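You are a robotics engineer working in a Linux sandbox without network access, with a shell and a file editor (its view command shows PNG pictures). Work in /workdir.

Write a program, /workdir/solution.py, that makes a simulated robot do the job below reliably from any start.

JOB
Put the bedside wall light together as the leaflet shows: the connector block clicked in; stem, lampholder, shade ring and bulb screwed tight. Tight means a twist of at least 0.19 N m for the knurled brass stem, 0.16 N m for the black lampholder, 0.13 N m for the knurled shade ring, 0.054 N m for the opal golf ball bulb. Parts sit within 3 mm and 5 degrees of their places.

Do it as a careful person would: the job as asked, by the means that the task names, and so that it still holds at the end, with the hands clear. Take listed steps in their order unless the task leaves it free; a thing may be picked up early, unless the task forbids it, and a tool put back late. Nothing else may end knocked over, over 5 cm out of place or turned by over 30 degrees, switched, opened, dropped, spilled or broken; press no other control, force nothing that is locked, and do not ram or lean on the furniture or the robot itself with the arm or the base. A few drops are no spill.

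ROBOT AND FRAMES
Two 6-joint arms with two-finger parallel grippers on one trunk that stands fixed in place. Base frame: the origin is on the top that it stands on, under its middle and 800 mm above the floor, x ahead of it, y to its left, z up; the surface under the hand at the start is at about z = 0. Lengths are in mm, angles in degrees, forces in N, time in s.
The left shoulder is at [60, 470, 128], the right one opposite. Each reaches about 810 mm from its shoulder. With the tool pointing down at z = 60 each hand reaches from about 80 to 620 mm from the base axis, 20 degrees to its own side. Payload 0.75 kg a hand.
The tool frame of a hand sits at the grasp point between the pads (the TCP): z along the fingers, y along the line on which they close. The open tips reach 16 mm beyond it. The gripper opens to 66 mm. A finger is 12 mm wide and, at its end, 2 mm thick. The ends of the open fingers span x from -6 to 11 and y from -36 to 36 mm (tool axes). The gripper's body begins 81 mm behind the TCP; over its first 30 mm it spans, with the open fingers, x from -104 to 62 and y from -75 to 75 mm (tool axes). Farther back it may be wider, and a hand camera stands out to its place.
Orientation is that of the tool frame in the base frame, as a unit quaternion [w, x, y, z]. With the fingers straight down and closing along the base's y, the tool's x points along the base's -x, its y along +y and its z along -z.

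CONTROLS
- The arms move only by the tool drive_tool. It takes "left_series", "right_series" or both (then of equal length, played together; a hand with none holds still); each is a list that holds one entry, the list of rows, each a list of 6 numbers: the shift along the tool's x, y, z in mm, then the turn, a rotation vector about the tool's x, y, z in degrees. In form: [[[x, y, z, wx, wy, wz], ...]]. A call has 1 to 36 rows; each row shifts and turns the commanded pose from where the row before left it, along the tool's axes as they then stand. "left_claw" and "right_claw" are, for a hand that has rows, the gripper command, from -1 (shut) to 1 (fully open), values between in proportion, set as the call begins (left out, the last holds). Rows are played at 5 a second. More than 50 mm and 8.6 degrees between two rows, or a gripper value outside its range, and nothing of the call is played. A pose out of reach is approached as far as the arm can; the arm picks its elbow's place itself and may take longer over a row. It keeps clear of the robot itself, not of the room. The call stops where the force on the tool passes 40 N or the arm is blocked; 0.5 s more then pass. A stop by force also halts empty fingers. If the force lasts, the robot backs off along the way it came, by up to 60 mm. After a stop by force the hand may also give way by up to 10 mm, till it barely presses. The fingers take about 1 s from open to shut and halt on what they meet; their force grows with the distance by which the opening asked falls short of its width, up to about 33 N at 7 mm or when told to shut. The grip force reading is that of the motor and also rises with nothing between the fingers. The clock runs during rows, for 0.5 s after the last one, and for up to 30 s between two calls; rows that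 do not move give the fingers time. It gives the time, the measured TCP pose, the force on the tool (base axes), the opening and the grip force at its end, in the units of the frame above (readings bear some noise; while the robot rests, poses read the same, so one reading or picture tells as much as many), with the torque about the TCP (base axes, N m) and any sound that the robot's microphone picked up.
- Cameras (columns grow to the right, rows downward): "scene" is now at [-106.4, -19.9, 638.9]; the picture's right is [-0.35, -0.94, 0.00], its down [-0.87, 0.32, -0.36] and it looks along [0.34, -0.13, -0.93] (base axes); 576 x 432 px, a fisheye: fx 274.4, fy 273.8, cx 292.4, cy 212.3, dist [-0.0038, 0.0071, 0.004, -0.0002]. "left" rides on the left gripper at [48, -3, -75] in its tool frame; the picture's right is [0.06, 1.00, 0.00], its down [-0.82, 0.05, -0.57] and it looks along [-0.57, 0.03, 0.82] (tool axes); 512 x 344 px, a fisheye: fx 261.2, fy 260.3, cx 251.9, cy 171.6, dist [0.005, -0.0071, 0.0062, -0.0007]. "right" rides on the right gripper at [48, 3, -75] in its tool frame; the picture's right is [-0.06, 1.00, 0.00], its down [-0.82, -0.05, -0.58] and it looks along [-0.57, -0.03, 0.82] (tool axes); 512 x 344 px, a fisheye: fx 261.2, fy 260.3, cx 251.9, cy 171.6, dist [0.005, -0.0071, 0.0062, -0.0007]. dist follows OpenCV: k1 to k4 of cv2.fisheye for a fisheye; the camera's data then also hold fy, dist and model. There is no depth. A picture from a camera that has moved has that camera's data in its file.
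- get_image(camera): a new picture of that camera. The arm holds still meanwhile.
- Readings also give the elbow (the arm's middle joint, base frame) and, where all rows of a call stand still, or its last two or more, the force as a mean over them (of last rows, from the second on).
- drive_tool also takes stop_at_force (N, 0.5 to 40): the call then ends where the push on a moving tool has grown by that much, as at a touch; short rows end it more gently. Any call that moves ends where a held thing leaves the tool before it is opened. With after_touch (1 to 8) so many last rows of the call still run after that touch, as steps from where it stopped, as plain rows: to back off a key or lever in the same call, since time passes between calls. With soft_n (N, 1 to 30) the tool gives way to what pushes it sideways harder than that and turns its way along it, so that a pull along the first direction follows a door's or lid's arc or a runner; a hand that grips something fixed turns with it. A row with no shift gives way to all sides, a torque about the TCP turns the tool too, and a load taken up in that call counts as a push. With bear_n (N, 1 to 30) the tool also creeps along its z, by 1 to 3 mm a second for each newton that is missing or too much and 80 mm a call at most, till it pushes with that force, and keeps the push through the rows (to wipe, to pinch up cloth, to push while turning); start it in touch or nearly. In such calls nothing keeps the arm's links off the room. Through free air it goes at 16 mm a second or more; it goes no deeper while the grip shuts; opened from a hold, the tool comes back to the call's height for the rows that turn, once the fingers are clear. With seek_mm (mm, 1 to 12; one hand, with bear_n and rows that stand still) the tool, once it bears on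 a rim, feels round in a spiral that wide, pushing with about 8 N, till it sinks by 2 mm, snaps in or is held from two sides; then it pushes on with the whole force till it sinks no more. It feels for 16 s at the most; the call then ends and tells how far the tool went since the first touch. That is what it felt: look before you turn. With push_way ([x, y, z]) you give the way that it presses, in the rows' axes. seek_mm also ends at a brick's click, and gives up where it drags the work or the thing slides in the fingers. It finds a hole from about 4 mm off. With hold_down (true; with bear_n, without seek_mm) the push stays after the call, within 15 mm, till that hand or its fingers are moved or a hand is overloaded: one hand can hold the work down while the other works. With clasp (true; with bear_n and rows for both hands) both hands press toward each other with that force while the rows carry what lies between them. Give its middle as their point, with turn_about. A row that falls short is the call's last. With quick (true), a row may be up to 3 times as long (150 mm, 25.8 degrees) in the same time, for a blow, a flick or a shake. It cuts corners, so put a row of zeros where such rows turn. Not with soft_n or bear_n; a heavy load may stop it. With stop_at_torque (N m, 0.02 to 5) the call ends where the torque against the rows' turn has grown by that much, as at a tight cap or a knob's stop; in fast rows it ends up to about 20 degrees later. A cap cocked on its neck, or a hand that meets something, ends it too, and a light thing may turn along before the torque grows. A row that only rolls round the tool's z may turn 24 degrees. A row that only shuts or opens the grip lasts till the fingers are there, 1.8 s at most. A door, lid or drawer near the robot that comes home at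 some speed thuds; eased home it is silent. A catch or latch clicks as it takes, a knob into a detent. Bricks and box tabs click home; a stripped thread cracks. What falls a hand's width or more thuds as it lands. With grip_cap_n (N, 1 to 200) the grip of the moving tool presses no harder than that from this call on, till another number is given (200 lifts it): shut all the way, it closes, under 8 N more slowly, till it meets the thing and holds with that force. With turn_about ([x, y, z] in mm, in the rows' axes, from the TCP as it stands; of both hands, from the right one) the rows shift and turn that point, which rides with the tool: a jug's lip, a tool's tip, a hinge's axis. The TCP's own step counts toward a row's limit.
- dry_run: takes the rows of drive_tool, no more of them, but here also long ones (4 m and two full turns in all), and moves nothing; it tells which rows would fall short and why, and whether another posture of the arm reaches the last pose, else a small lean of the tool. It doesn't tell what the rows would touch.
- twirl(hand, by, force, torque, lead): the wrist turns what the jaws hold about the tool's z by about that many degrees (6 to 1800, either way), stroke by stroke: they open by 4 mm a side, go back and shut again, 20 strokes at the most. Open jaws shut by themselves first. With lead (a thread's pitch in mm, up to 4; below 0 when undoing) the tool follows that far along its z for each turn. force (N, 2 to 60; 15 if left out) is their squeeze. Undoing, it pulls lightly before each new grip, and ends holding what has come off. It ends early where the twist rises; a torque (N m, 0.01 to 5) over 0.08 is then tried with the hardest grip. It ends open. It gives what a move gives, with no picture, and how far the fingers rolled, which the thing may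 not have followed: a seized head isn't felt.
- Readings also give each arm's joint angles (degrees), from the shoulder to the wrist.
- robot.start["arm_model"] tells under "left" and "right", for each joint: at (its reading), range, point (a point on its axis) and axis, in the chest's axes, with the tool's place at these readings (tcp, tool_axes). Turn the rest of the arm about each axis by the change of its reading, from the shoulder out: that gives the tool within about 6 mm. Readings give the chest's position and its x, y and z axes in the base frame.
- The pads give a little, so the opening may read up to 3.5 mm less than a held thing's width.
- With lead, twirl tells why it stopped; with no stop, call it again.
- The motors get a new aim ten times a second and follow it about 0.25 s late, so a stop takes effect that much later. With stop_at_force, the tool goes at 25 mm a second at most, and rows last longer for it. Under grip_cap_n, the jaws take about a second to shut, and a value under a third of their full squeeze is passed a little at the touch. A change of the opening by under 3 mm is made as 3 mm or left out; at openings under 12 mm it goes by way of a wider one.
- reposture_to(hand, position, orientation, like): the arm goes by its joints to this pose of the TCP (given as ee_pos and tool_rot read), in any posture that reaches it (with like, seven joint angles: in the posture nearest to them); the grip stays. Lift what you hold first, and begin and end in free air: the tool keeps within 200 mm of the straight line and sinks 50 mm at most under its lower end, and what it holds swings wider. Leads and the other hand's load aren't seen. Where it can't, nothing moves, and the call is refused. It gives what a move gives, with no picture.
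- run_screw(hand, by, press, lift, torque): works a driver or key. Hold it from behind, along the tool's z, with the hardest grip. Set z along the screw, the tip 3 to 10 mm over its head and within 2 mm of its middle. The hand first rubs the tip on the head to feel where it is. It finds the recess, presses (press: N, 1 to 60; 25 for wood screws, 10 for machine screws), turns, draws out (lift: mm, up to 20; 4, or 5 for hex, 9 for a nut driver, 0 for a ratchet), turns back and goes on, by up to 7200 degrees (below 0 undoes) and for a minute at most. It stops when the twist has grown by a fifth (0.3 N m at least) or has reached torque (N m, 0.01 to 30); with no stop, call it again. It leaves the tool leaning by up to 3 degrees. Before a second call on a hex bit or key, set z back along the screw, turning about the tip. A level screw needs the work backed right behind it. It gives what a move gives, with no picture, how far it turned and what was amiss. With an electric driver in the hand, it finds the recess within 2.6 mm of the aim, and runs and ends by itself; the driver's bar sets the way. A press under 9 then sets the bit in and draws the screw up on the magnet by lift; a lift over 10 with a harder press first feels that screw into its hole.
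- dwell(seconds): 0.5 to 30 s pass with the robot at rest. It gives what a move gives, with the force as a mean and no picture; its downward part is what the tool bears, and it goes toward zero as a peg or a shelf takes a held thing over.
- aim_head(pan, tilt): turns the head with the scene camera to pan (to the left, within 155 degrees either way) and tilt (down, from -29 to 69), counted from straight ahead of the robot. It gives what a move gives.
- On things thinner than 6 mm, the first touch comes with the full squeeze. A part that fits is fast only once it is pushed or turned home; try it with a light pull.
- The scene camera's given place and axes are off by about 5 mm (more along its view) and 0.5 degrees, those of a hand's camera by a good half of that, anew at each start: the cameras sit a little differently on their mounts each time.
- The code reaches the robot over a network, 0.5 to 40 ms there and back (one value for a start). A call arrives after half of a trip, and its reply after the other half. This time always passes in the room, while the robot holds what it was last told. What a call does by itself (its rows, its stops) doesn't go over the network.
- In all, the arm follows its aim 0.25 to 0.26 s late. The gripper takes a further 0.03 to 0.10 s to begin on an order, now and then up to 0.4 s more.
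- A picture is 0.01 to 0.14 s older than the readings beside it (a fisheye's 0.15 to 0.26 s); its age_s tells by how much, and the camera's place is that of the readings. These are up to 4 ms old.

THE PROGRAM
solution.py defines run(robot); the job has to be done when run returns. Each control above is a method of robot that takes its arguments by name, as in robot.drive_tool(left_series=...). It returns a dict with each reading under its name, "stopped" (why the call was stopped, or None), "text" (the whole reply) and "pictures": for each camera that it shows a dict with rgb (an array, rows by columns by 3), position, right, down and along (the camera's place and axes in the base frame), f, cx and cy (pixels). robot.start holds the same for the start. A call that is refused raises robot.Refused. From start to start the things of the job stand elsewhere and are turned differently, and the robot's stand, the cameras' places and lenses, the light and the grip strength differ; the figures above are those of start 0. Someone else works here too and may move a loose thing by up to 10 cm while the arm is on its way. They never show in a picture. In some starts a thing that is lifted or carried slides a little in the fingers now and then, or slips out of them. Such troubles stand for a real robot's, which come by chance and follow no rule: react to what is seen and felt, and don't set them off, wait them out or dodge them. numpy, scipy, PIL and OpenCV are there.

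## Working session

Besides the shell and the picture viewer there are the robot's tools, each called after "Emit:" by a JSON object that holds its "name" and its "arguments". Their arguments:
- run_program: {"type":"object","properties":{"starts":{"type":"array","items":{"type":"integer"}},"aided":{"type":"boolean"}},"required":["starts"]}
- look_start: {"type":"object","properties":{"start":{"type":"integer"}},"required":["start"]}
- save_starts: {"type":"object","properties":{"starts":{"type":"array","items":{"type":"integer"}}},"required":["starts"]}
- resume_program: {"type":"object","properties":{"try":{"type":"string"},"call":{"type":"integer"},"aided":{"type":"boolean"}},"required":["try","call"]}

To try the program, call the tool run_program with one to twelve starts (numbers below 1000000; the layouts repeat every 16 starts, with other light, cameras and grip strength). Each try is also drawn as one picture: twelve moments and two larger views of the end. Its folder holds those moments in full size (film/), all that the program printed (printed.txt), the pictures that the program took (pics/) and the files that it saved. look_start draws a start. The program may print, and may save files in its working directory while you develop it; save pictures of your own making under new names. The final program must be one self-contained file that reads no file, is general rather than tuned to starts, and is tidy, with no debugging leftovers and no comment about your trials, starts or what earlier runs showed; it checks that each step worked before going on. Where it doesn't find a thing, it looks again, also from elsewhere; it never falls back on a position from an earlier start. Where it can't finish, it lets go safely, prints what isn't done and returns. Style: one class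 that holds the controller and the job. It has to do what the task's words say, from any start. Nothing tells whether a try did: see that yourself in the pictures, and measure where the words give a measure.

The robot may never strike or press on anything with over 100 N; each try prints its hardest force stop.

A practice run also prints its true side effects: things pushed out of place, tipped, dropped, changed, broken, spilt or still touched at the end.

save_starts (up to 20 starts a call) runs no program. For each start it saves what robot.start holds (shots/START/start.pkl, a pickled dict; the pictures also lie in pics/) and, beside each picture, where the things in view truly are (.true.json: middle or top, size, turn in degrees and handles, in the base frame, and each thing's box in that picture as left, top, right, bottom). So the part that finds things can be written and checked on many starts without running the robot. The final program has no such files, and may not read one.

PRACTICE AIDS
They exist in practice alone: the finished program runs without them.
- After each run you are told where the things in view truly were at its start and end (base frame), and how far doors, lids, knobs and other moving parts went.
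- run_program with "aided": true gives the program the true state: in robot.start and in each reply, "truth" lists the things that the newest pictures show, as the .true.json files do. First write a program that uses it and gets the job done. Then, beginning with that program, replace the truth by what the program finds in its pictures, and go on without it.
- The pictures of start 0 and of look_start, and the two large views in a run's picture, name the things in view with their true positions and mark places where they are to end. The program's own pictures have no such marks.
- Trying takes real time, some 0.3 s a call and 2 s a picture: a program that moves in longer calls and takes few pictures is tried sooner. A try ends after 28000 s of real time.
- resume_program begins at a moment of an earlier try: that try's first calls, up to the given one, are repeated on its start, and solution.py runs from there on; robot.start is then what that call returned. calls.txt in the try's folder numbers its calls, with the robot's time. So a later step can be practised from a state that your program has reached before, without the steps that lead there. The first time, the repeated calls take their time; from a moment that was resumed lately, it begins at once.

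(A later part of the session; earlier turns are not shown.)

```bash
cd /workdir && ls && wc -l src/*.py && cat b.sh
```

```text
__pycache__
b.sh
dev
good_v1.py
pics
runs
shots
solution.py
src
start0
    86 src/a_geom.py
   282 src/b_vision.py
   195 src/c_arm.py
   155 src/d_shapes.py
    94 src/e_room.py
    65 src/f_sight.py
   196 src/g_search.py
   163 src/m_motion.py
   236 src/n_look.py
   205 src/o_handle.py
   259 src/p_job.py
     4 src/z_run.py
  1940 total
#!/bin/bash
# b.sh exp.py -> builds solution.py with the dev helpers and an experiment
cd /workdir; cat src/[a-y]_*.py dev/devbase.py "$@" > solution.py; python3 -m py_compile solution.py
```

```bash
cd /workdir && cat src/a_geom.py src/m_motion.py
```

```text
from itertools import islice, product
from types import SimpleNamespace as Record

import cv2
import numpy as np
from scipy.spatial.distance import cdist
from scipy.spatial.transform import Rotation

# ---------------------------------------------------------------- geometry

UP = np.array([0., 0., 1.])


def altered(record, **changes):
    return Record(**{**vars(record), **changes})


def rot(vector):
    """Rotation matrix of a rotation vector in degrees."""
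    return cv2.Rodrigues(np.radians(np.asarray(vector, float)))[0]


def rot_vector(matrix):
    return Rotation.from_matrix(matrix).as_rotvec(degrees=True)


def unit(v):
    v = np.asarray(v, float)
    return v / (np.linalg.norm(v, axis=-1, keepdims=True) + 1e-12)


def pose(p=(0, 0, 0), R=np.eye(3)):
    T = np.eye(4)
    T[:3, :3], T[:3, 3] = R, p
    return T


def shift(x=0., y=0., z=0.):
    return pose((x, y, z))


def turn(x=0., y=0., z=0.):
    return pose(R=rot((x, y, z)))


def twist(v):
    """Pose of a six-vector: a shift and a rotation vector."""
    return pose(v[:3], rot(v[3:6]))


def untwist(T):
    return np.r_[T[:3, 3], rot_vector(T[:3, :3])]


def inv(T):
    return pose(-T[:3, :3].T @ T[:3, 3], T[:3, :3].T)


def apply(T, points):
    return np.asarray(points, float) @ T[:3, :3].T + T[:3, 3]


def nearest_rotation(M):
    u, _, v = np.linalg.svd(M)
    return u @ v


def wrap(angle, period=360.):
    return (angle + period / 2) % period - period / 2


def heading(v):
    return np.degrees(np.arctan2(v[1], v[0]))


def angle_between(a, b):
    return np.degrees(np.arccos(np.clip(unit(a) @ unit(b), -1, 1)))


def swing(a, b):
    """The least rotation that takes direction a to direction b."""
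    axis = np.cross(a, b)
    if np.linalg.norm(axis) < 1e-9:
        axis = np.cross(a, (0.6, 0.8, 0.))
    return rot(unit(axis) * angle_between(a, b))



def demand(condition, trouble):
    """Breaks off the present step unless the condition holds."""
    if not condition:
        raise RuntimeError(trouble)


class Fitter:
    """Puts the wall light together."""

    def __init__(self, robot):
        self.robot = robot
        self.arms = [make_arm(robot.start, hand) for hand in ('left', 'right')]
        self.parts = make_parts()
        self.block, self.cover, _, _, _, self.shade, _, _ = self.parts
        self.scenery, self.phantoms, self.landmarks, self.sounds = [], [], BENCH, []
        self.note(robot.start)

    # -------------------------------------------------------------- motion

    def note(self, reply):
        self.reply = reply
        self.sounds.append(str(reply.get('heard', '')))
        for arm in self.arms:
            arm.q = read_joints(arm, reply)
            arm.opening, arm.force = reply[arm.hand + '_opening'], np.array(reply[arm.hand + '_wrist_force'])
            arm.twist = -np.dot(reply[arm.hand + '_moment'], read_pose(reply, arm.hand)[:3, 2])

    def send(self, arm, commands, opening=None, **options):
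        """Plays commands for the joints as rows for the tool; tells whether all were played."""
        arm.parked = False
        for first in range(0, len(commands), 36):
            aims = [forward(arm, q)[0] for q in [arm.command] + commands[first:first + 36]]
            call = {arm.hand + '_series': [[untwist(inv(a) @ b).round(5).tolist() for a, b in zip(aims, aims[1:])]]}
            if opening is not None:
                call[arm.hand + '_claw'] = float(np.clip(opening / 33 - 1, -1, 1))
            self.note(self.robot.drive_tool(**call, **options))
            if self.reply['stopped'] or 'out of reach' in self.reply['text']:
                arm.command = arm.q - (0 if self.reply['stopped'] else lag(arm, arm.q, 0))
                return False
            arm.command = commands[first:first + 36][-1]
        return True

    def follow(self, arm, path, speed=1., still=1, free=True, **options):
        """Leads the joints along a path of angles, commanding each ahead by its lag."""
        ways, here, commands = play_of(arm, arm.q, arm.command), arm.q, []
        for q in paced(arm, [arm.q] + list(path), speed):
            ways = np.clip(ways + (q - here) / .04, -1, 1)
            last, ahead, here = (commands or [arm.command])[-1], limited(arm, q - lag(arm, q, ways)), q
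            commands += paced(arm, [last, ahead], 1.55, ease=False)
        done = self.send(arm, commands + commands[-1:] * still, **options)
        if done and free:
            ways = np.where(np.abs(ways) == 1, ways, play_of(arm, arm.q, arm.command))
            arm.command = arm.command + .7 * (arm.q - lag(arm, arm.q, ways) - arm.command)
        return done

    def tool(self, arm):
        return true_tool(arm, arm.q)

    def other(self, arm):
        return self.arms[arm is self.arms[0]]

    def bodies(self, but=None):
        return [(part.solids, part.pose) for part in self.parts if part.pose is not None and part is not but]

    def obstacles(self, arm, but=None):
        """What an arm keeps clear of, with the other arm parked or else about to lower what it holds."""
        other = self.other(arm)
        claim = bulk(other, other.q, (0, 25)) if other.held else bulk(other, other.home)
        return self.scenery + self.phantoms + self.bodies(but) + [(MAST, true_base(arm, arm.faults)), claim]

    def clearance(self, arm, path, bodies, hand):
        return gap(np.vstack([arm_balls(arm, q, hand) for q in path]), bodies)

    def route(self, arm, goal):
        """A free path to the goal.

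        It is straight, or higher, or has the arm drawn in or swung round the mast's front; where
        none of these is free, the best of them is bent at random till it is.
        """
        hand, other = hand_balls(arm.opening), self.other(arm)
        bodies = self.obstacles(arm, arm.held) + [bulk(other, other.q)]
        if arm.held:
            hand = np.vstack([hand, move_balls(arm.grip, arm.held.balls)])
        ends = [(balls[:, :3], gaps(balls, bodies, 14)) for balls in (arm_balls(arm, q, hand) for q in (arm.q, goal))]

        def lack(via):
            """How far a path falls short of the least room, and of the wanted; both are less near a tight end."""
            balls = np.array([arm_balls(arm, q, hand) for q in paced(arm, [arm.q] + via + [goal], .6, ease=False)])
            rooms = gaps(np.vstack(balls), bodies, 14).reshape(balls.shape[:2])
            wanted = np.min([room - 1.5 + .15 * np.linalg.norm(balls[..., :3] - at, axis=-1) for at, room in ends], 0)
            return max(0, np.max(np.minimum(wanted, 4) - 2 - rooms)), np.max(np.minimum(wanted, 12) - rooms)

        def raised(q, height):
            lifted = motor_angles(arm, shift(z=height) @ true_tool(arm, q)) if height else q
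            near = slack(arm, lifted) > -5 and abs(lifted - q).max() < 90
            return limited(arm, lifted) if near else q - (0, height / 8, 0, 0, 0, 0)

        def level(height):
            return [raised(q, max(0, height - true_tool(arm, q)[2, 3])) for q in (arm.q, goal)]

        def folded(q, share):
            return q + share * (arm.home - q) * (0, 1, 1, 1, 1, 0)

        def swung(q, by):
            return np.r_[min(arm.q[0], goal[0]) - by, q[1:]]

        def jostled(q):
            other = q + dice.normal(size=6) * dice.choice((0, 3, 10))
            return limited(arm, other) if slack(arm, other) > min(0, slack(arm, q)) else q

        levels = [level(height) for height in (0, 90, 120, 160, 200, 250, 290)]
        vias = levels + [[a, folded(a, share), folded(b, share), b] for share in (.3, .6, 1) for a, b in levels[::2]]
        vias += [[a, swung(a, by), swung(b, by), b] for by in (0, 8, 16) for a, b in levels[::2]]
        best, dice = (np.inf, np.inf, []), np.random.default_rng(0)
        for count in range(len(vias) + 400):
            if best[1] <= 0 or best[0] <= 0 and count >= len(vias):
                break
            via = vias[count] if count < len(vias) else [jostled(q) for q in best[2]]
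            best = min(best, (*lack(via), via), key=lambda way: way[:2])
        demand(best[0] <= 0, 'the arm has no free way')
        return best[2] + [goal]

    def travel(self, arm, goal):
        if not self.other(arm).held:
            self.park(self.other(arm))
        demand(self.follow(arm, self.route(arm, goal), .8 if arm.held else 1.3), 'the arm was stopped on its way')

    def park(self, arm):
        if not arm.parked:
            demand(self.follow(arm, self.route(arm, arm.home), 1.4), 'the arm was stopped on its way back')
            arm.parked = True

    def slide(self, arm, goal, speed=.3, **options):
        """Moves the tool straight to a pose."""
        path = line(arm, self.tool(arm), goal)
        demand(slack(arm, path[-1]) > -4 and np.abs(np.diff([arm.q] + path, axis=0)).max() < 30, 'out of reach')
        return self.follow(arm, path, speed, **options)

    def settle(self, arm, goal, within=.7, tries=6, point=(0, 0, 0)):
        """Corrects the tool's pose till a point that rides with it is where the goal has it."""
        for _ in range(tries):
            miss = apply(self.tool(arm), point) - apply(goal, point)
            if np.linalg.norm(miss * (1, 1, .5)) < within and angle_between(self.tool(arm)[:3, 0], goal[:3, 0]) < 1.5:
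                break
            demand(self.slide(arm, goal, .4), 'the hand met something')

    def roll(self, arm, angle, pace, still=0, **options):
        """Rolls the hand clockwise, or back, to an angle of the wrist, by so many degrees a row."""
        goal = np.r_[arm.command[:5], arm.sense * angle]
        rows = int(abs(goal[5] - arm.command[5]) / pace) + 1
        return self.send(arm, list(np.linspace(arm.command, goal, rows + 1)[1:]) + [goal] * still, **options)

    def spread(self, arm, opening):
        self.send(arm, [arm.command] * 4, opening, grip_cap_n=200)

    def shut(self, arm, squeeze):
        """Shuts the fingers, and waits till they press."""
        self.send(arm, [arm.command] * (8 if squeeze >= 8 else 12), 0, grip_cap_n=squeeze)
        for _ in range(4):
            if self.reply[arm.hand + '_grasp_force'] < .6 * min(squeeze, 20):
                self.send(arm, [arm.command] * 3)
```

```bash
cd /workdir && ./b.sh && (timeout 560 python3 dev/dry.py 300 60 > /tmp/dry_a.txt 2>&1 & timeout 560 python3 dev/dry.py 400 60 > /tmp/dry_b.txt 2>&1; wait); tail -n 3 /tmp/dry_a.txt /tmp/dry_b.txt; grep -E "XX|FAIL" /tmp/dry_a.txt /tmp/dry_b.txt | head -20
```

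```text
==> /tmp/dry_a.txt <==
357 ok L12 drop bulb [  73. -105.   30.] t73 bulbR 2s minang (42, 'bulb') [] []
358 ok L13 move bulb [  72. -533.   18.] t72 bulbR 3s minang (0, 'bulb') [] []
359 ok L14 move bulb [  59. -398.   22.] t62 bulbR 2s minang (32, 'bulb') [] []

==> /tmp/dry_b.txt <==
457 ok L7 drop shade ring [-81. -93.  34.] t90 shadR> shadR 6s minang (32, 'shade ring') [] []
458 ok L8 move shade ring [-129. -117.   17.] t0 shadL 1s minang (31, 'shade ring') [] []
459 ok L9 move shade ring [-132.  -78.   17.] t0 shadL 1s minang (31, 'shade ring') [] []
/tmp/dry_a.txt:335 FAIL L5 drop shade ring [ 21. -75.  54.] t90 XX XX XX XX XX XX XX XX 10s minang (46, 'shade ring') ['shade ring: no hand can take it from where it lies'] [['choose_move', 'choose_move', 'make_room']]
```

```bash
cd /workdir && cat src/p_job.py src/o_handle.py src/z_run.py
```

```text
    # ------------------------------------------------------------- fitting

    def on_lamp(self, part):
        """Whether the part is on its post or in its socket, at whatever height."""
        offset = part.pose[:3, 3] - part.seat[:3, 3]
        return np.hypot(*offset[:2]) < 6 and -4 < offset[2] < part.entry + 2 and tilt_of(part.pose) < 25

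    def peck(self, arm, part, end, offset):
        """Tries the held part at an offset from its axis; tells whether it went in."""
        mouth = shift(*offset, part.entry) @ end
        self.hover(arm, shift(z=2.5) @ mouth)
        for depth in (min(5, part.bite + 3), part.bite + 4.5):
            self.lower(arm, shift(z=-depth) @ mouth)
            if part.watched:
                self.measure_held(arm, True)
            sunk = mouth[2, 3] - part.pose[2, 3]
            if not 1 < sunk < part.bite:
                break
        self.touched()
        return sunk >= part.bite

    def insert(self, arm, part, end):
        """Lowers the held part over its post or into its socket; where it lands on the rim, tries round about."""
        self.carry(arm, shift(z=part.above) @ end)
        if part.watched:
            self.measure_held(arm, True)
        for count, offset in enumerate(PECKS):
            if count or part.watched or part is self.cover:
                self.check_hold(arm, self.slide(arm, shift(*offset, part.entry + 6) @ end @ inv(arm.grip), .2))
                self.measure_held(arm, part.watched)
            if self.peck(arm, part, end, offset):
                self.park(self.other(arm))
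                return end if part.watched else pose(np.r_[part.pose[:2, 3], end[2, 3]], end[:3, :3])
        raise RuntimeError('it does not go in')

    def press(self, arm):
        """Presses straight down from where the hand is, ever harder; tells whether something clicked."""
        for force in range(10, 45, 4):
            torques = force / 1000 * np.degrees(-self.tool(arm)[2, :3] @ joint_slopes(arm, arm.q)[:3])
            goal = arm.q + torques / STIFFNESS - lag(arm, arm.q, np.clip(torques, -1, 1))
            if not self.send(arm, paced(arm, [arm.command, goal], .2) + [goal]) or self.clicked():
                break
        return self.clicked()

    def clicked(self):
        return any('snap' in sound or 'click' in sound for sound in self.sounds)

    def click_in(self, part):
        """Presses the block, which lies between its clips, home with the shut fingertips."""
        moves = self.narrow(self.moves(part, part.holds[:1]), part.pose, 0)
        demand(moves, 'no hand can press it')
        arm, tool = moves[0].arm, moves[0].poses[0] @ shift(z=2 * part.middle[2]) @ pose(R=DOWN) @ shift(-4, 0, -16.5)
        self.track_lamp(arm)
        self.travel(arm, motor_angles(arm, shift(z=BACK) @ tool))
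        self.spread(arm, 0)
        self.settle(arm, shift(z=5) @ tool)
        self.slide(arm, shift(z=-1) @ tool, .1, free=False)
        part.secured = self.press(arm)
        self.withdraw(arm)
        self.touched()
        demand(part.secured, 'it does not click in')

    def wound_back(self, arm, tool):
        """The tool's pose, turned about the lamp's axis to where a clockwise stroke begins."""
        for _ in range(2):
            tool = turn(z=arm.sense * motor_angles(arm, tool)[5] + STROKE / 2) @ tool
        return tool

    def stroke(self, arm, part, push):
        """Turns the part clockwise in a light grip as far as the wrist goes; tells whether it met its seat."""
        thread, start = part.thread, arm.q[5]
        self.slide(arm, shift(z=-push - thread.pitch / 2) @ self.tool(arm), .2, still=0, free=False)
        pace = 7 if part.pose[2, 3] - part.seat[2, 3] < thread.pitch + 2 else 15
        free = self.roll(arm, min(STROKE / 2, arm.sense * arm.command[5] + 35 * pace), pace, stop_at_torque=thread.snug)
        part.pose = shift(z=max(part.seat[2, 3], part.pose[2, 3] - thread.pitch * abs(arm.q[5] - start) / 360))
        self.touched()
        demand(self.holding(arm), 'the fingers slid off it')
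        return not free

    def tighten(self, arm, part, twist):
        """Turns on slowly in a firm grip; tells whether the twist rose by that much."""
        self.shut(arm, part.squeeze)
        free = self.roll(arm, arm.sense * arm.command[5] + 28, .8, stop_at_torque=twist)
        demand(self.holding(arm), 'the fingers slid off it')
        return not free and 'torque grew' in self.reply['text']

    def regrip(self, arm, part):
        """Opens the hand, turns it back round a part that is on its thread, and takes that anew."""
        hold = part.thread.hold
        self.release(arm, 12)
        demand(self.roll(arm, -STROKE / 2, 23.5, still=3), 'the hand met something')
        fit = self.fit_part(part, [self.snap(arm)], part.pose, (.5, .5, 2.5, 1, 1, .1))
        if fit.share > .45:
            part.pose = shift(z=max(part.seat[2, 3], (part.pose[2, 3] + fit.pose[2, 3]) / 2))
        self.settle(arm, self.wound_back(arm, part.pose @ hold.tool), .8, 4)
        self.shut(arm, part.thread.squeeze)
        arm.width = hold.width
        demand(self.holding(arm), 'it is no longer on its thread')

    def reach_thread(self, part):
        """Brings an open hand down round a part that stands on its thread; gives that arm."""
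        hold = part.thread.hold
        moves = self.narrow(self.moves(part, [hold]), shift(z=part.pose[2, 3]), 0)
        demand(moves, 'no hand can turn it')
        arm = moves[0].arm
        self.track_lamp(arm)
        grasp = apply(part.pose, (0, 0, apply(hold.tool, (0, 0, 5))[2]))
        tool = self.wound_back(arm, shift(z=part.pose[2, 3]) @ hold.tool)
        self.travel(arm, motor_angles(arm, shift(*grasp[:2], BACK) @ tool))
        self.spread(arm, moves[0].opening)
        self.settle(arm, shift(*grasp[:2], 24) @ tool, 1.2)
        demand(self.slide(arm, shift(*grasp[:2]) @ tool, .15), 'the fingers met something')
        self.shut(arm, part.thread.squeeze)
        arm.width = hold.width
        demand(self.holding(arm), 'it is no longer on its thread')
        self.slide(arm, tool, .1, free=False)
        part.pose = shift(z=part.pose[2, 3])
        return arm

    def screw(self, arm, part):
        """Screws the part that the hand grips down stroke by stroke, till it is tight."""
        thread, arm.held, snug = part.thread, None, False
        twists = [1.15 * thread.tight + .04, 1.1 * thread.tight + .02]
        if np.hypot(*self.tool(arm)[:2, 3]) > 1.8 or tilt_of(self.tool(arm)) < 177.5:
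            self.regrip(arm, part)
        for count in range(int(part.entry / thread.pitch) + 8):
            if self.stroke(arm, part, .3 if count else 2):
                self.regrip(arm, part)
                part.secured = self.tighten(arm, part, twists[snug])
                snug = True
            if part.secured:
                break
            self.regrip(arm, part)
        self.release(arm, 12)
        self.withdraw(arm)
        demand(part.secured, 'it does not get tight')

    def install(self, move):
        """Fits the part that the hand holds."""
        arm, part, end = move.arm, move.part, move.end
        turning = part.thread is not None and move.hold is part.thread.hold
        if turning:
            end = self.wound_back(arm, end @ inv(arm.grip)) @ arm.grip
        self.sounds = []
        end = self.insert(arm, part, end)
        if not turning or part.pose[2, 3] > end[2, 3] + 10:
            self.lower(arm, shift(z=6.5 if turning else 4.5 if part.thread else -1.5) @ end)
        if turning and part.pose[2, 3] < end[2, 3] + 13:
            self.shut(arm, part.thread.squeeze)
            self.screw(arm, part)
        else:
            part.secured = part is self.block and self.press(arm)
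            self.release(arm)
            self.withdraw(arm)
        self.touched()

    def inspect(self, part):
        """Measures from two sides how a part sits on the lamp; tells whether it is there."""
        middle, pictures = apply(part.seat, part.middle), []
        for _ in range(4):
            picture = self.look_at(middle, 125 + part.radius, tilts=(20, 35, 50), across=True,
                                   unlike=[picture.pose[:3, 3] for picture in pictures])
            demand(picture, 'its seat can not be seen')
            if not picture.arm.sighted:
                self.track_lamp(picture.arm)
                picture.pose = true_tool(picture.arm, picture.q) @ true_mount(picture.arm)
            pictures.append(picture)
            if len(pictures) > 1:
                fit = max((self.fit_part(part, pictures[-2:], shift(z=z) @ part.seat, (2, 2, 3, 4, 4, 4))
                           for z in np.linspace(0, part.entry, 4)), key=lambda f: f.merit)
                if not .25 < fit.share < .5:
                    break
        fit = reaimed(part, pictures[-2:], fit, self.screens(part), 45)
        if fit.share > .4:
            part.pose = fit.pose
        return fit.share > .4 and self.on_lamp(part)

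    def seated(self, part, leeway):
        miss = apply(part.pose, part.middle) - apply(part.seat, part.middle)
        turned = rot_vector(part.seat[:3, :3].T @ part.pose[:3, :3])
        return np.linalg.norm(miss) < leeway and np.linalg.norm(turned[:2 if part.round else 3]) < 4.5

    def recover(self, move):
        """Gets the hands empty and clear after a setback; what is held goes back where it was taken."""
        for arm in self.arms:
            if arm.held:
                try:
                    self.check_hold(arm, self.slide(arm, shift(z=arm.held.above) @ self.tool(arm), .2))
                    self.put_back(move)
                except (RuntimeError, self.robot.Refused):
                    arm.held = None
            if not arm.parked and (arm.opening < 64 or self.clearance(arm, [arm.q], self.bodies(), hand_balls(66)) < 12):
                arm.width = max(arm.opening, 10)
                self.release(arm)
                self.withdraw(arm)

    def whereabouts(self, part, handled):
        """Measures where a part is; the arms keep clear of its seat while one that was handled is missing."""
        if part.pose is None or not self.on_lamp(part) or not self.inspect(part):
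            part.secured = False
            self.phantoms = [(part.solids, shift(z=z) @ part.seat) for z in (0, part.entry) if handled]
            self.find(part)
        self.phantoms = []

    def fit(self, part):
        """Gets one part onto the lamp, trying anew after setbacks."""
        setbacks, retightened, move = 0, 0, None
        for _ in range(24):
            try:
                self.whereabouts(part, move is not None)
                loose = not part.secured and (part.thread or part is self.block)
                if self.seated(part, 2.7 + min(retightened, 2)) and not loose:
                    part.fitted, part.pose, self.landmarks = True, part.seat, part.landmarks
                    return
                retightened, part.secured = retightened + part.secured, False
                if part.thread and self.on_lamp(part):
                    demand(retightened < 4, 'it is tight, but not on its seat')
                    self.screw(self.reach_thread(part), part)
                    continue
                if part is self.block and self.seated(part, 2.7):
                    self.click_in(part)
                    continue
                move = self.choose_move(part)
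                for arm in (self.other(move.arm), move.arm)[not part.watched:] if move.final else ():
                    self.track_lamp(arm)
                self.pick(move)
                if move.final:
                    self.install(move)
                else:
                    self.put_down(move.arm, move.end)
                    move.part.failures = []
            except (RuntimeError, self.robot.Refused) as trouble:
                setbacks += 1
                print(f'{part.name}: {trouble}')
                if move:
                    move.part.failures.append(move)
                self.recover(move)
                if setbacks == 8:
                    break
        raise RuntimeError(f'the {part.name} could not be fitted')

    def work(self):
        try:
            self.find_bench()
            self.survey()
            self.learn_arms()
            for part in self.parts:
                self.fit(part)
                print(f'{part.name}: fitted')
        except (RuntimeError, self.robot.Refused) as trouble:
            print(f'Stopped: {trouble}.')
        for arm in self.arms:
            try:
                self.park(arm)
            except (RuntimeError, self.robot.Refused) as trouble:
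                print(f'The {arm.hand} arm is not parked: {trouble}.')
        undone = [part.name for part in self.parts if not part.fitted]
        print('Not done: ' + ', '.join(undone) + '.' if undone else 'The wall light is put together.')

    # ------------------------------------------------------------ planning

    def best_spin(self, move, T, rise):
        """How awkward it is at best to have the hand on the part at T, and the part's pose spun to suit."""
        arm, part, choices, best = move.arm, move.part, [], (np.inf, None)
        for spin in part.spins:
            tool, path = T @ spin @ move.hold.tool, []
            steps = (tool, tool @ shift(z=-BACK), shift(z=rise) @ tool, tool @ shift(z=-BACK / 2))
            askew = abs(abs(tool[2, 1]) - move.hold.slant)
            for step in steps if tool[2, 2] < .1 and askew < .6 else ():
                q = motor_angles(arm, step)
                if slack(arm, q) < 1 or abs(q[3]) > 100 or abs(q[5]) > 165 or path and np.abs(q - path[0]).max() > 40:
                    break
                path.append(q)
            if len(path) == len(steps):
                cramped = max(0, 15 - min(slack(arm, q) for q in path))
                cost = cramped / 4 + abs(path[0][3]) / 45 + abs(path[0][5]) / 120 + 6 * askew
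                choices.append((cost, len(choices), path, T @ spin))
        hand, bodies = hand_balls(move.opening), self.obstacles(arm, part)
        tips = np.r_[np.linalg.norm(hand[:, :3], axis=1) < move.opening / 2 + 18, np.zeros(10, bool)]
        for cost, _, path, spun in sorted(choices):
            if cost < best[0]:
                balls = np.array([arm_balls(arm, q, hand) for q in path])
                near, far = gap(np.vstack(balls[:, tips]), bodies, 8), gap(np.vstack(balls[:, ~tips]), bodies, 20)
                if near > 1 and far > 3:
                    best = min(best, (cost + (8 - near) / 4 + (20 - far) / 6, spun), key=lambda b: b[0])
        return best

    def moves(self, part, holds, gape=GAPE):
        """The ways to take a part; a hand or a hold that has failed on it costs more."""
        return [Record(arm=arm, part=part, hold=hold, opening=min(hold.width + gape, 66), poses=[],
                       cost=hold.cost + sum(2 + 2 * (move.hold is hold) for move in part.failures if move.arm is arm))
                for hold, arm in product(holds, self.arms)]

    def narrow(self, moves, T, rise=LIFT):
        """Those of the moves, best first, whose hold also serves with the part at T."""
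        kept = []
        for move in moves:
            cost, spun = self.best_spin(move, T, rise)
            if spun is not None:
                kept.append(altered(move, cost=move.cost + cost, poses=move.poses + [spun]))
        return sorted(kept, key=lambda move: move.cost)

    def free_places(self, part, rest):
        """Other poses on the board with room round them, the nearest to the lamp's near side first."""
        bodies, here = self.bodies(part) + [(BENCH[1:] + FIXTURES, np.eye(4))], apply(part.pose, part.middle)
        places = sorted(product((-105, -85, -50, 0, 50, 90), range(-300, 301, 25)),
                        key=lambda p: np.hypot(p[0] + 105, .6 * (p[1] - self.arms[0].base[1, 3])))
        for (x, y), yaw in product(places, (90, 0, 180, 270) if any(rest) else (90,)):
            T = resting(part, rest, yaw, x, y, MAT_TOP)
            balls = move_balls(T, part.balls)
            changed = abs(tilt_of(T) - tilt_of(part.pose)) > 45 or np.hypot(*(here[:2] - (x, y))) > 50
            if changed and on_board(*balls[:, :2].T, 12).all() and gap(balls, bodies) > 20:
                yield T

    def choose_transfer(self, part, fitters=()):
        """A move that puts a part down elsewhere, as nearly ready for one of the fitters as can be; or None."""
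        def serves(move, rest):
            return min(turn(*rest)[2] @ spin @ move.hold.tool[:, 2] for spin in part.spins) < -.3

        rests, holds = part.rests + part.odd, sorted(part.holds + part.spare, key=lambda hold: hold.cost)
        takers = [self.narrow(self.moves(part, holds, gape), part.pose) for gape in (GAPE, GAPE / 2)]
        for (rank, rest), moves in product(enumerate(rests), takers):
            righters = [move for move in self.moves(part, holds)
                        if serves(move, rest) and any(serves(move, better) for better in rests[:rank])]
            then, found = righters[:12] if rank and fitters else fitters, []
            moves = [move for move in moves if serves(move, rest)][:8]
            for T in islice(self.free_places(part, rest), 60 if moves else 0):
                later = self.narrow(then, T)
                found += [altered(move, cost=move.cost + sum(after.cost for after in later[:1]))
                          for move in (self.narrow(moves, T)[:1] if later or not then else ())]
                if len(found) >= 6:
                    break
            if found:
                move = min(found, key=lambda move: move.cost)
                return altered(move, start=move.poses[0], end=move.poses[1], final=False)
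        return None

    def make_room(self, part):
        """A move that takes the nearest loose part away from one that no hand can get at."""
        balls = move_balls(part.pose, part.balls)
        loose = [other for other in self.parts if other is not part and not other.fitted and other.pose is not None]
        rooms = [gap(balls, [(other.solids, other.pose)], 50) for other in loose]
        for room, other in sorted(zip(rooms, loose), key=lambda pair: pair[0]):
            move = room < 50 and self.locate(other, apply(other.pose, other.middle)) and self.choose_transfer(other)
            if move:
                return move
        raise RuntimeError('no hand can take it from where it lies')

    def choose_move(self, part):
        """The next move for a part: onto the lamp, or else one that leads up to that."""
        fitters = self.narrow(self.moves(part, part.holds), part.seat, part.above)
        demand(fitters, 'no hand can bring it to its seat')
        direct = self.narrow(fitters, part.pose)
        transfer = (not direct or len(part.failures) > 2) and self.choose_transfer(part, fitters[:4])
        if direct and not transfer:
            return altered(direct[0], start=direct[0].poses[1], end=direct[0].poses[0], final=True)
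        return transfer or self.make_room(part)

    # ------------------------------------------------------------ handling

    def holding(self, arm):
        return -5.5 < arm.opening - arm.width < 2 and arm.opening > .8

    def check_hold(self, arm, moved=True):
        if not self.holding(arm):
            arm.held = None
            raise RuntimeError('it slipped out of the fingers')
        demand(moved, 'the hand met something')

    def confirm(self, arm, part, start):
        """Checks from close by that the part still lies at start, and gives that pose more exactly."""
        fit = self.fit_part(part, [self.snap(arm)], start, (3, 3, .2, .7, .7, 4), (6, 4, 3, 2))
        moved, part.taker = np.linalg.norm(fit.x[:3]), arm
        demand((fit.share > .4 or fit.count < 15) and moved < 6 and abs(fit.x[5]) < 8, 'it has been moved')
        part.pose, part.taker = fit.pose, None
        return fit.pose, moved

    def approach(self, move):
        """Brings the hand to just before the part, as wide open as there is room for; gives the part's pose."""
        arm, part, hold, start = move.arm, move.part, move.hold, move.start
        before = hold.tool @ shift(z=-min(24, np.ptp(apply(inv(hold.tool), part.skin)[:, 2])))
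        path = [motor_angles(arm, start @ T) for T in (hold.tool @ shift(z=-BACK), before)]
        for opening in np.linspace(66, move.opening, 4):
            if self.clearance(arm, path, self.obstacles(arm, part), hand_balls(opening)) > 8:
                break
        if abs(opening - arm.opening) > 3:
            self.spread(arm, opening)
        self.travel(arm, path[0])
        start, _ = self.confirm(arm, part, start)
        for _ in range(4):
            self.settle(arm, start @ before, 1.2)
            start, moved = self.confirm(arm, part, start)
            if moved < 1.5:
                return start
        raise RuntimeError('it does not lie still')

    def pick(self, move):
        """Takes the part, lifts it, and measures how it sits in the fingers."""
        arm, part, hold, start = move.arm, move.part, move.hold, self.approach(move)
        tool = start @ hold.tool
        if move.opening < arm.opening - 3:
            self.spread(arm, move.opening)
        for goal, within in ((shift(z=.7) @ tool, 6), (tool, 3)):
            demand(self.slide(arm, goal, .15), 'the fingers met something')
            miss = apply(inv(tool), self.tool(arm)[:3, 3])
            demand(miss[2] > -within and np.linalg.norm(miss) < 8, 'the fingers met something')
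        self.settle(arm, tool, .9, 4)
        self.shut(arm, part.squeeze)
        arm.width = hold.width
        demand(self.holding(arm), 'the fingers missed it')
        arm.held, arm.grip = part, inv(self.tool(arm)) @ start
        arm.grip = shift(y=-apply(arm.grip, inv(start)[:3] @ np.r_[tool[:3, 3], 1])[1]) @ arm.grip
        rise = max(LIFT, part.seat[2, 3] + part.above - start[2, 3]) if self.on_lamp(part) else LIFT
        self.check_hold(arm, self.slide(arm, shift(z=rise) @ self.tool(arm), .25))
        self.measure_held(arm)

    def carry(self, arm, T):
        """Brings the held part near a pose, and measures it there."""
        goal = motor_angles(arm, T @ inv(arm.grip))
        demand(slack(arm, goal) > -2, 'it sits badly in the fingers')
        self.park(self.other(arm))
        self.check_hold(arm, self.follow(arm, self.route(arm, goal), .8))
        self.measure_held(arm)

    def hover(self, arm, T, within=.8):
        """Brings the held part's foot exactly to a pose."""
        self.settle(arm, T @ inv(arm.grip), within, 5, arm.grip[:3, 3])
        self.check_hold(arm)

    def lower(self, arm, T):
        """Lowers the held part toward a pose, and gives the pose that it gets to."""
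        self.check_hold(arm, self.slide(arm, T @ inv(arm.grip), .1, free=False, still=2))
        arm.held.pose = self.tool(arm) @ arm.grip
        return arm.held.pose

    def release(self, arm, gape=GAPE):
        """Stops pressing, and opens the fingers."""
        self.follow(arm, [arm.q], free=False)
        self.spread(arm, min(arm.width + gape, 66))
        arm.held = None

    def withdraw(self, arm):
        """Draws the empty hand back along its fingers, or else upward."""
        for goal in (self.tool(arm) @ shift(z=-BACK), shift(z=BACK) @ self.tool(arm)):
            if slack(arm, motor_angles(arm, goal)) > -4:
                self.slide(arm, goal)
                break
        self.spread(arm, 66)

    def put_down(self, arm, T):
        part = arm.held
        self.carry(arm, shift(z=LIFT) @ T)
        self.hover(arm, shift(z=6) @ T, 1.5)
        self.lower(arm, shift(z=-1.5) @ T)
        self.release(arm)
        self.withdraw(arm)
        part.pose, part.leads = pose(np.r_[part.pose[:2, 3], T[2, 3]], T[:3, :3]), None

    def put_back(self, move):
        """Puts the held part down where it was taken, as it now sits in the fingers."""
        part, T = move.part, move.start @ move.hold.tool @ move.arm.grip
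        floor = max(underside(part, move.start), self.ground(*apply(T, part.middle)[:2]))
        self.put_down(move.arm, shift(z=floor - underside(part, T)) @ T)


def run(robot):
    Fitter(robot).work()
```

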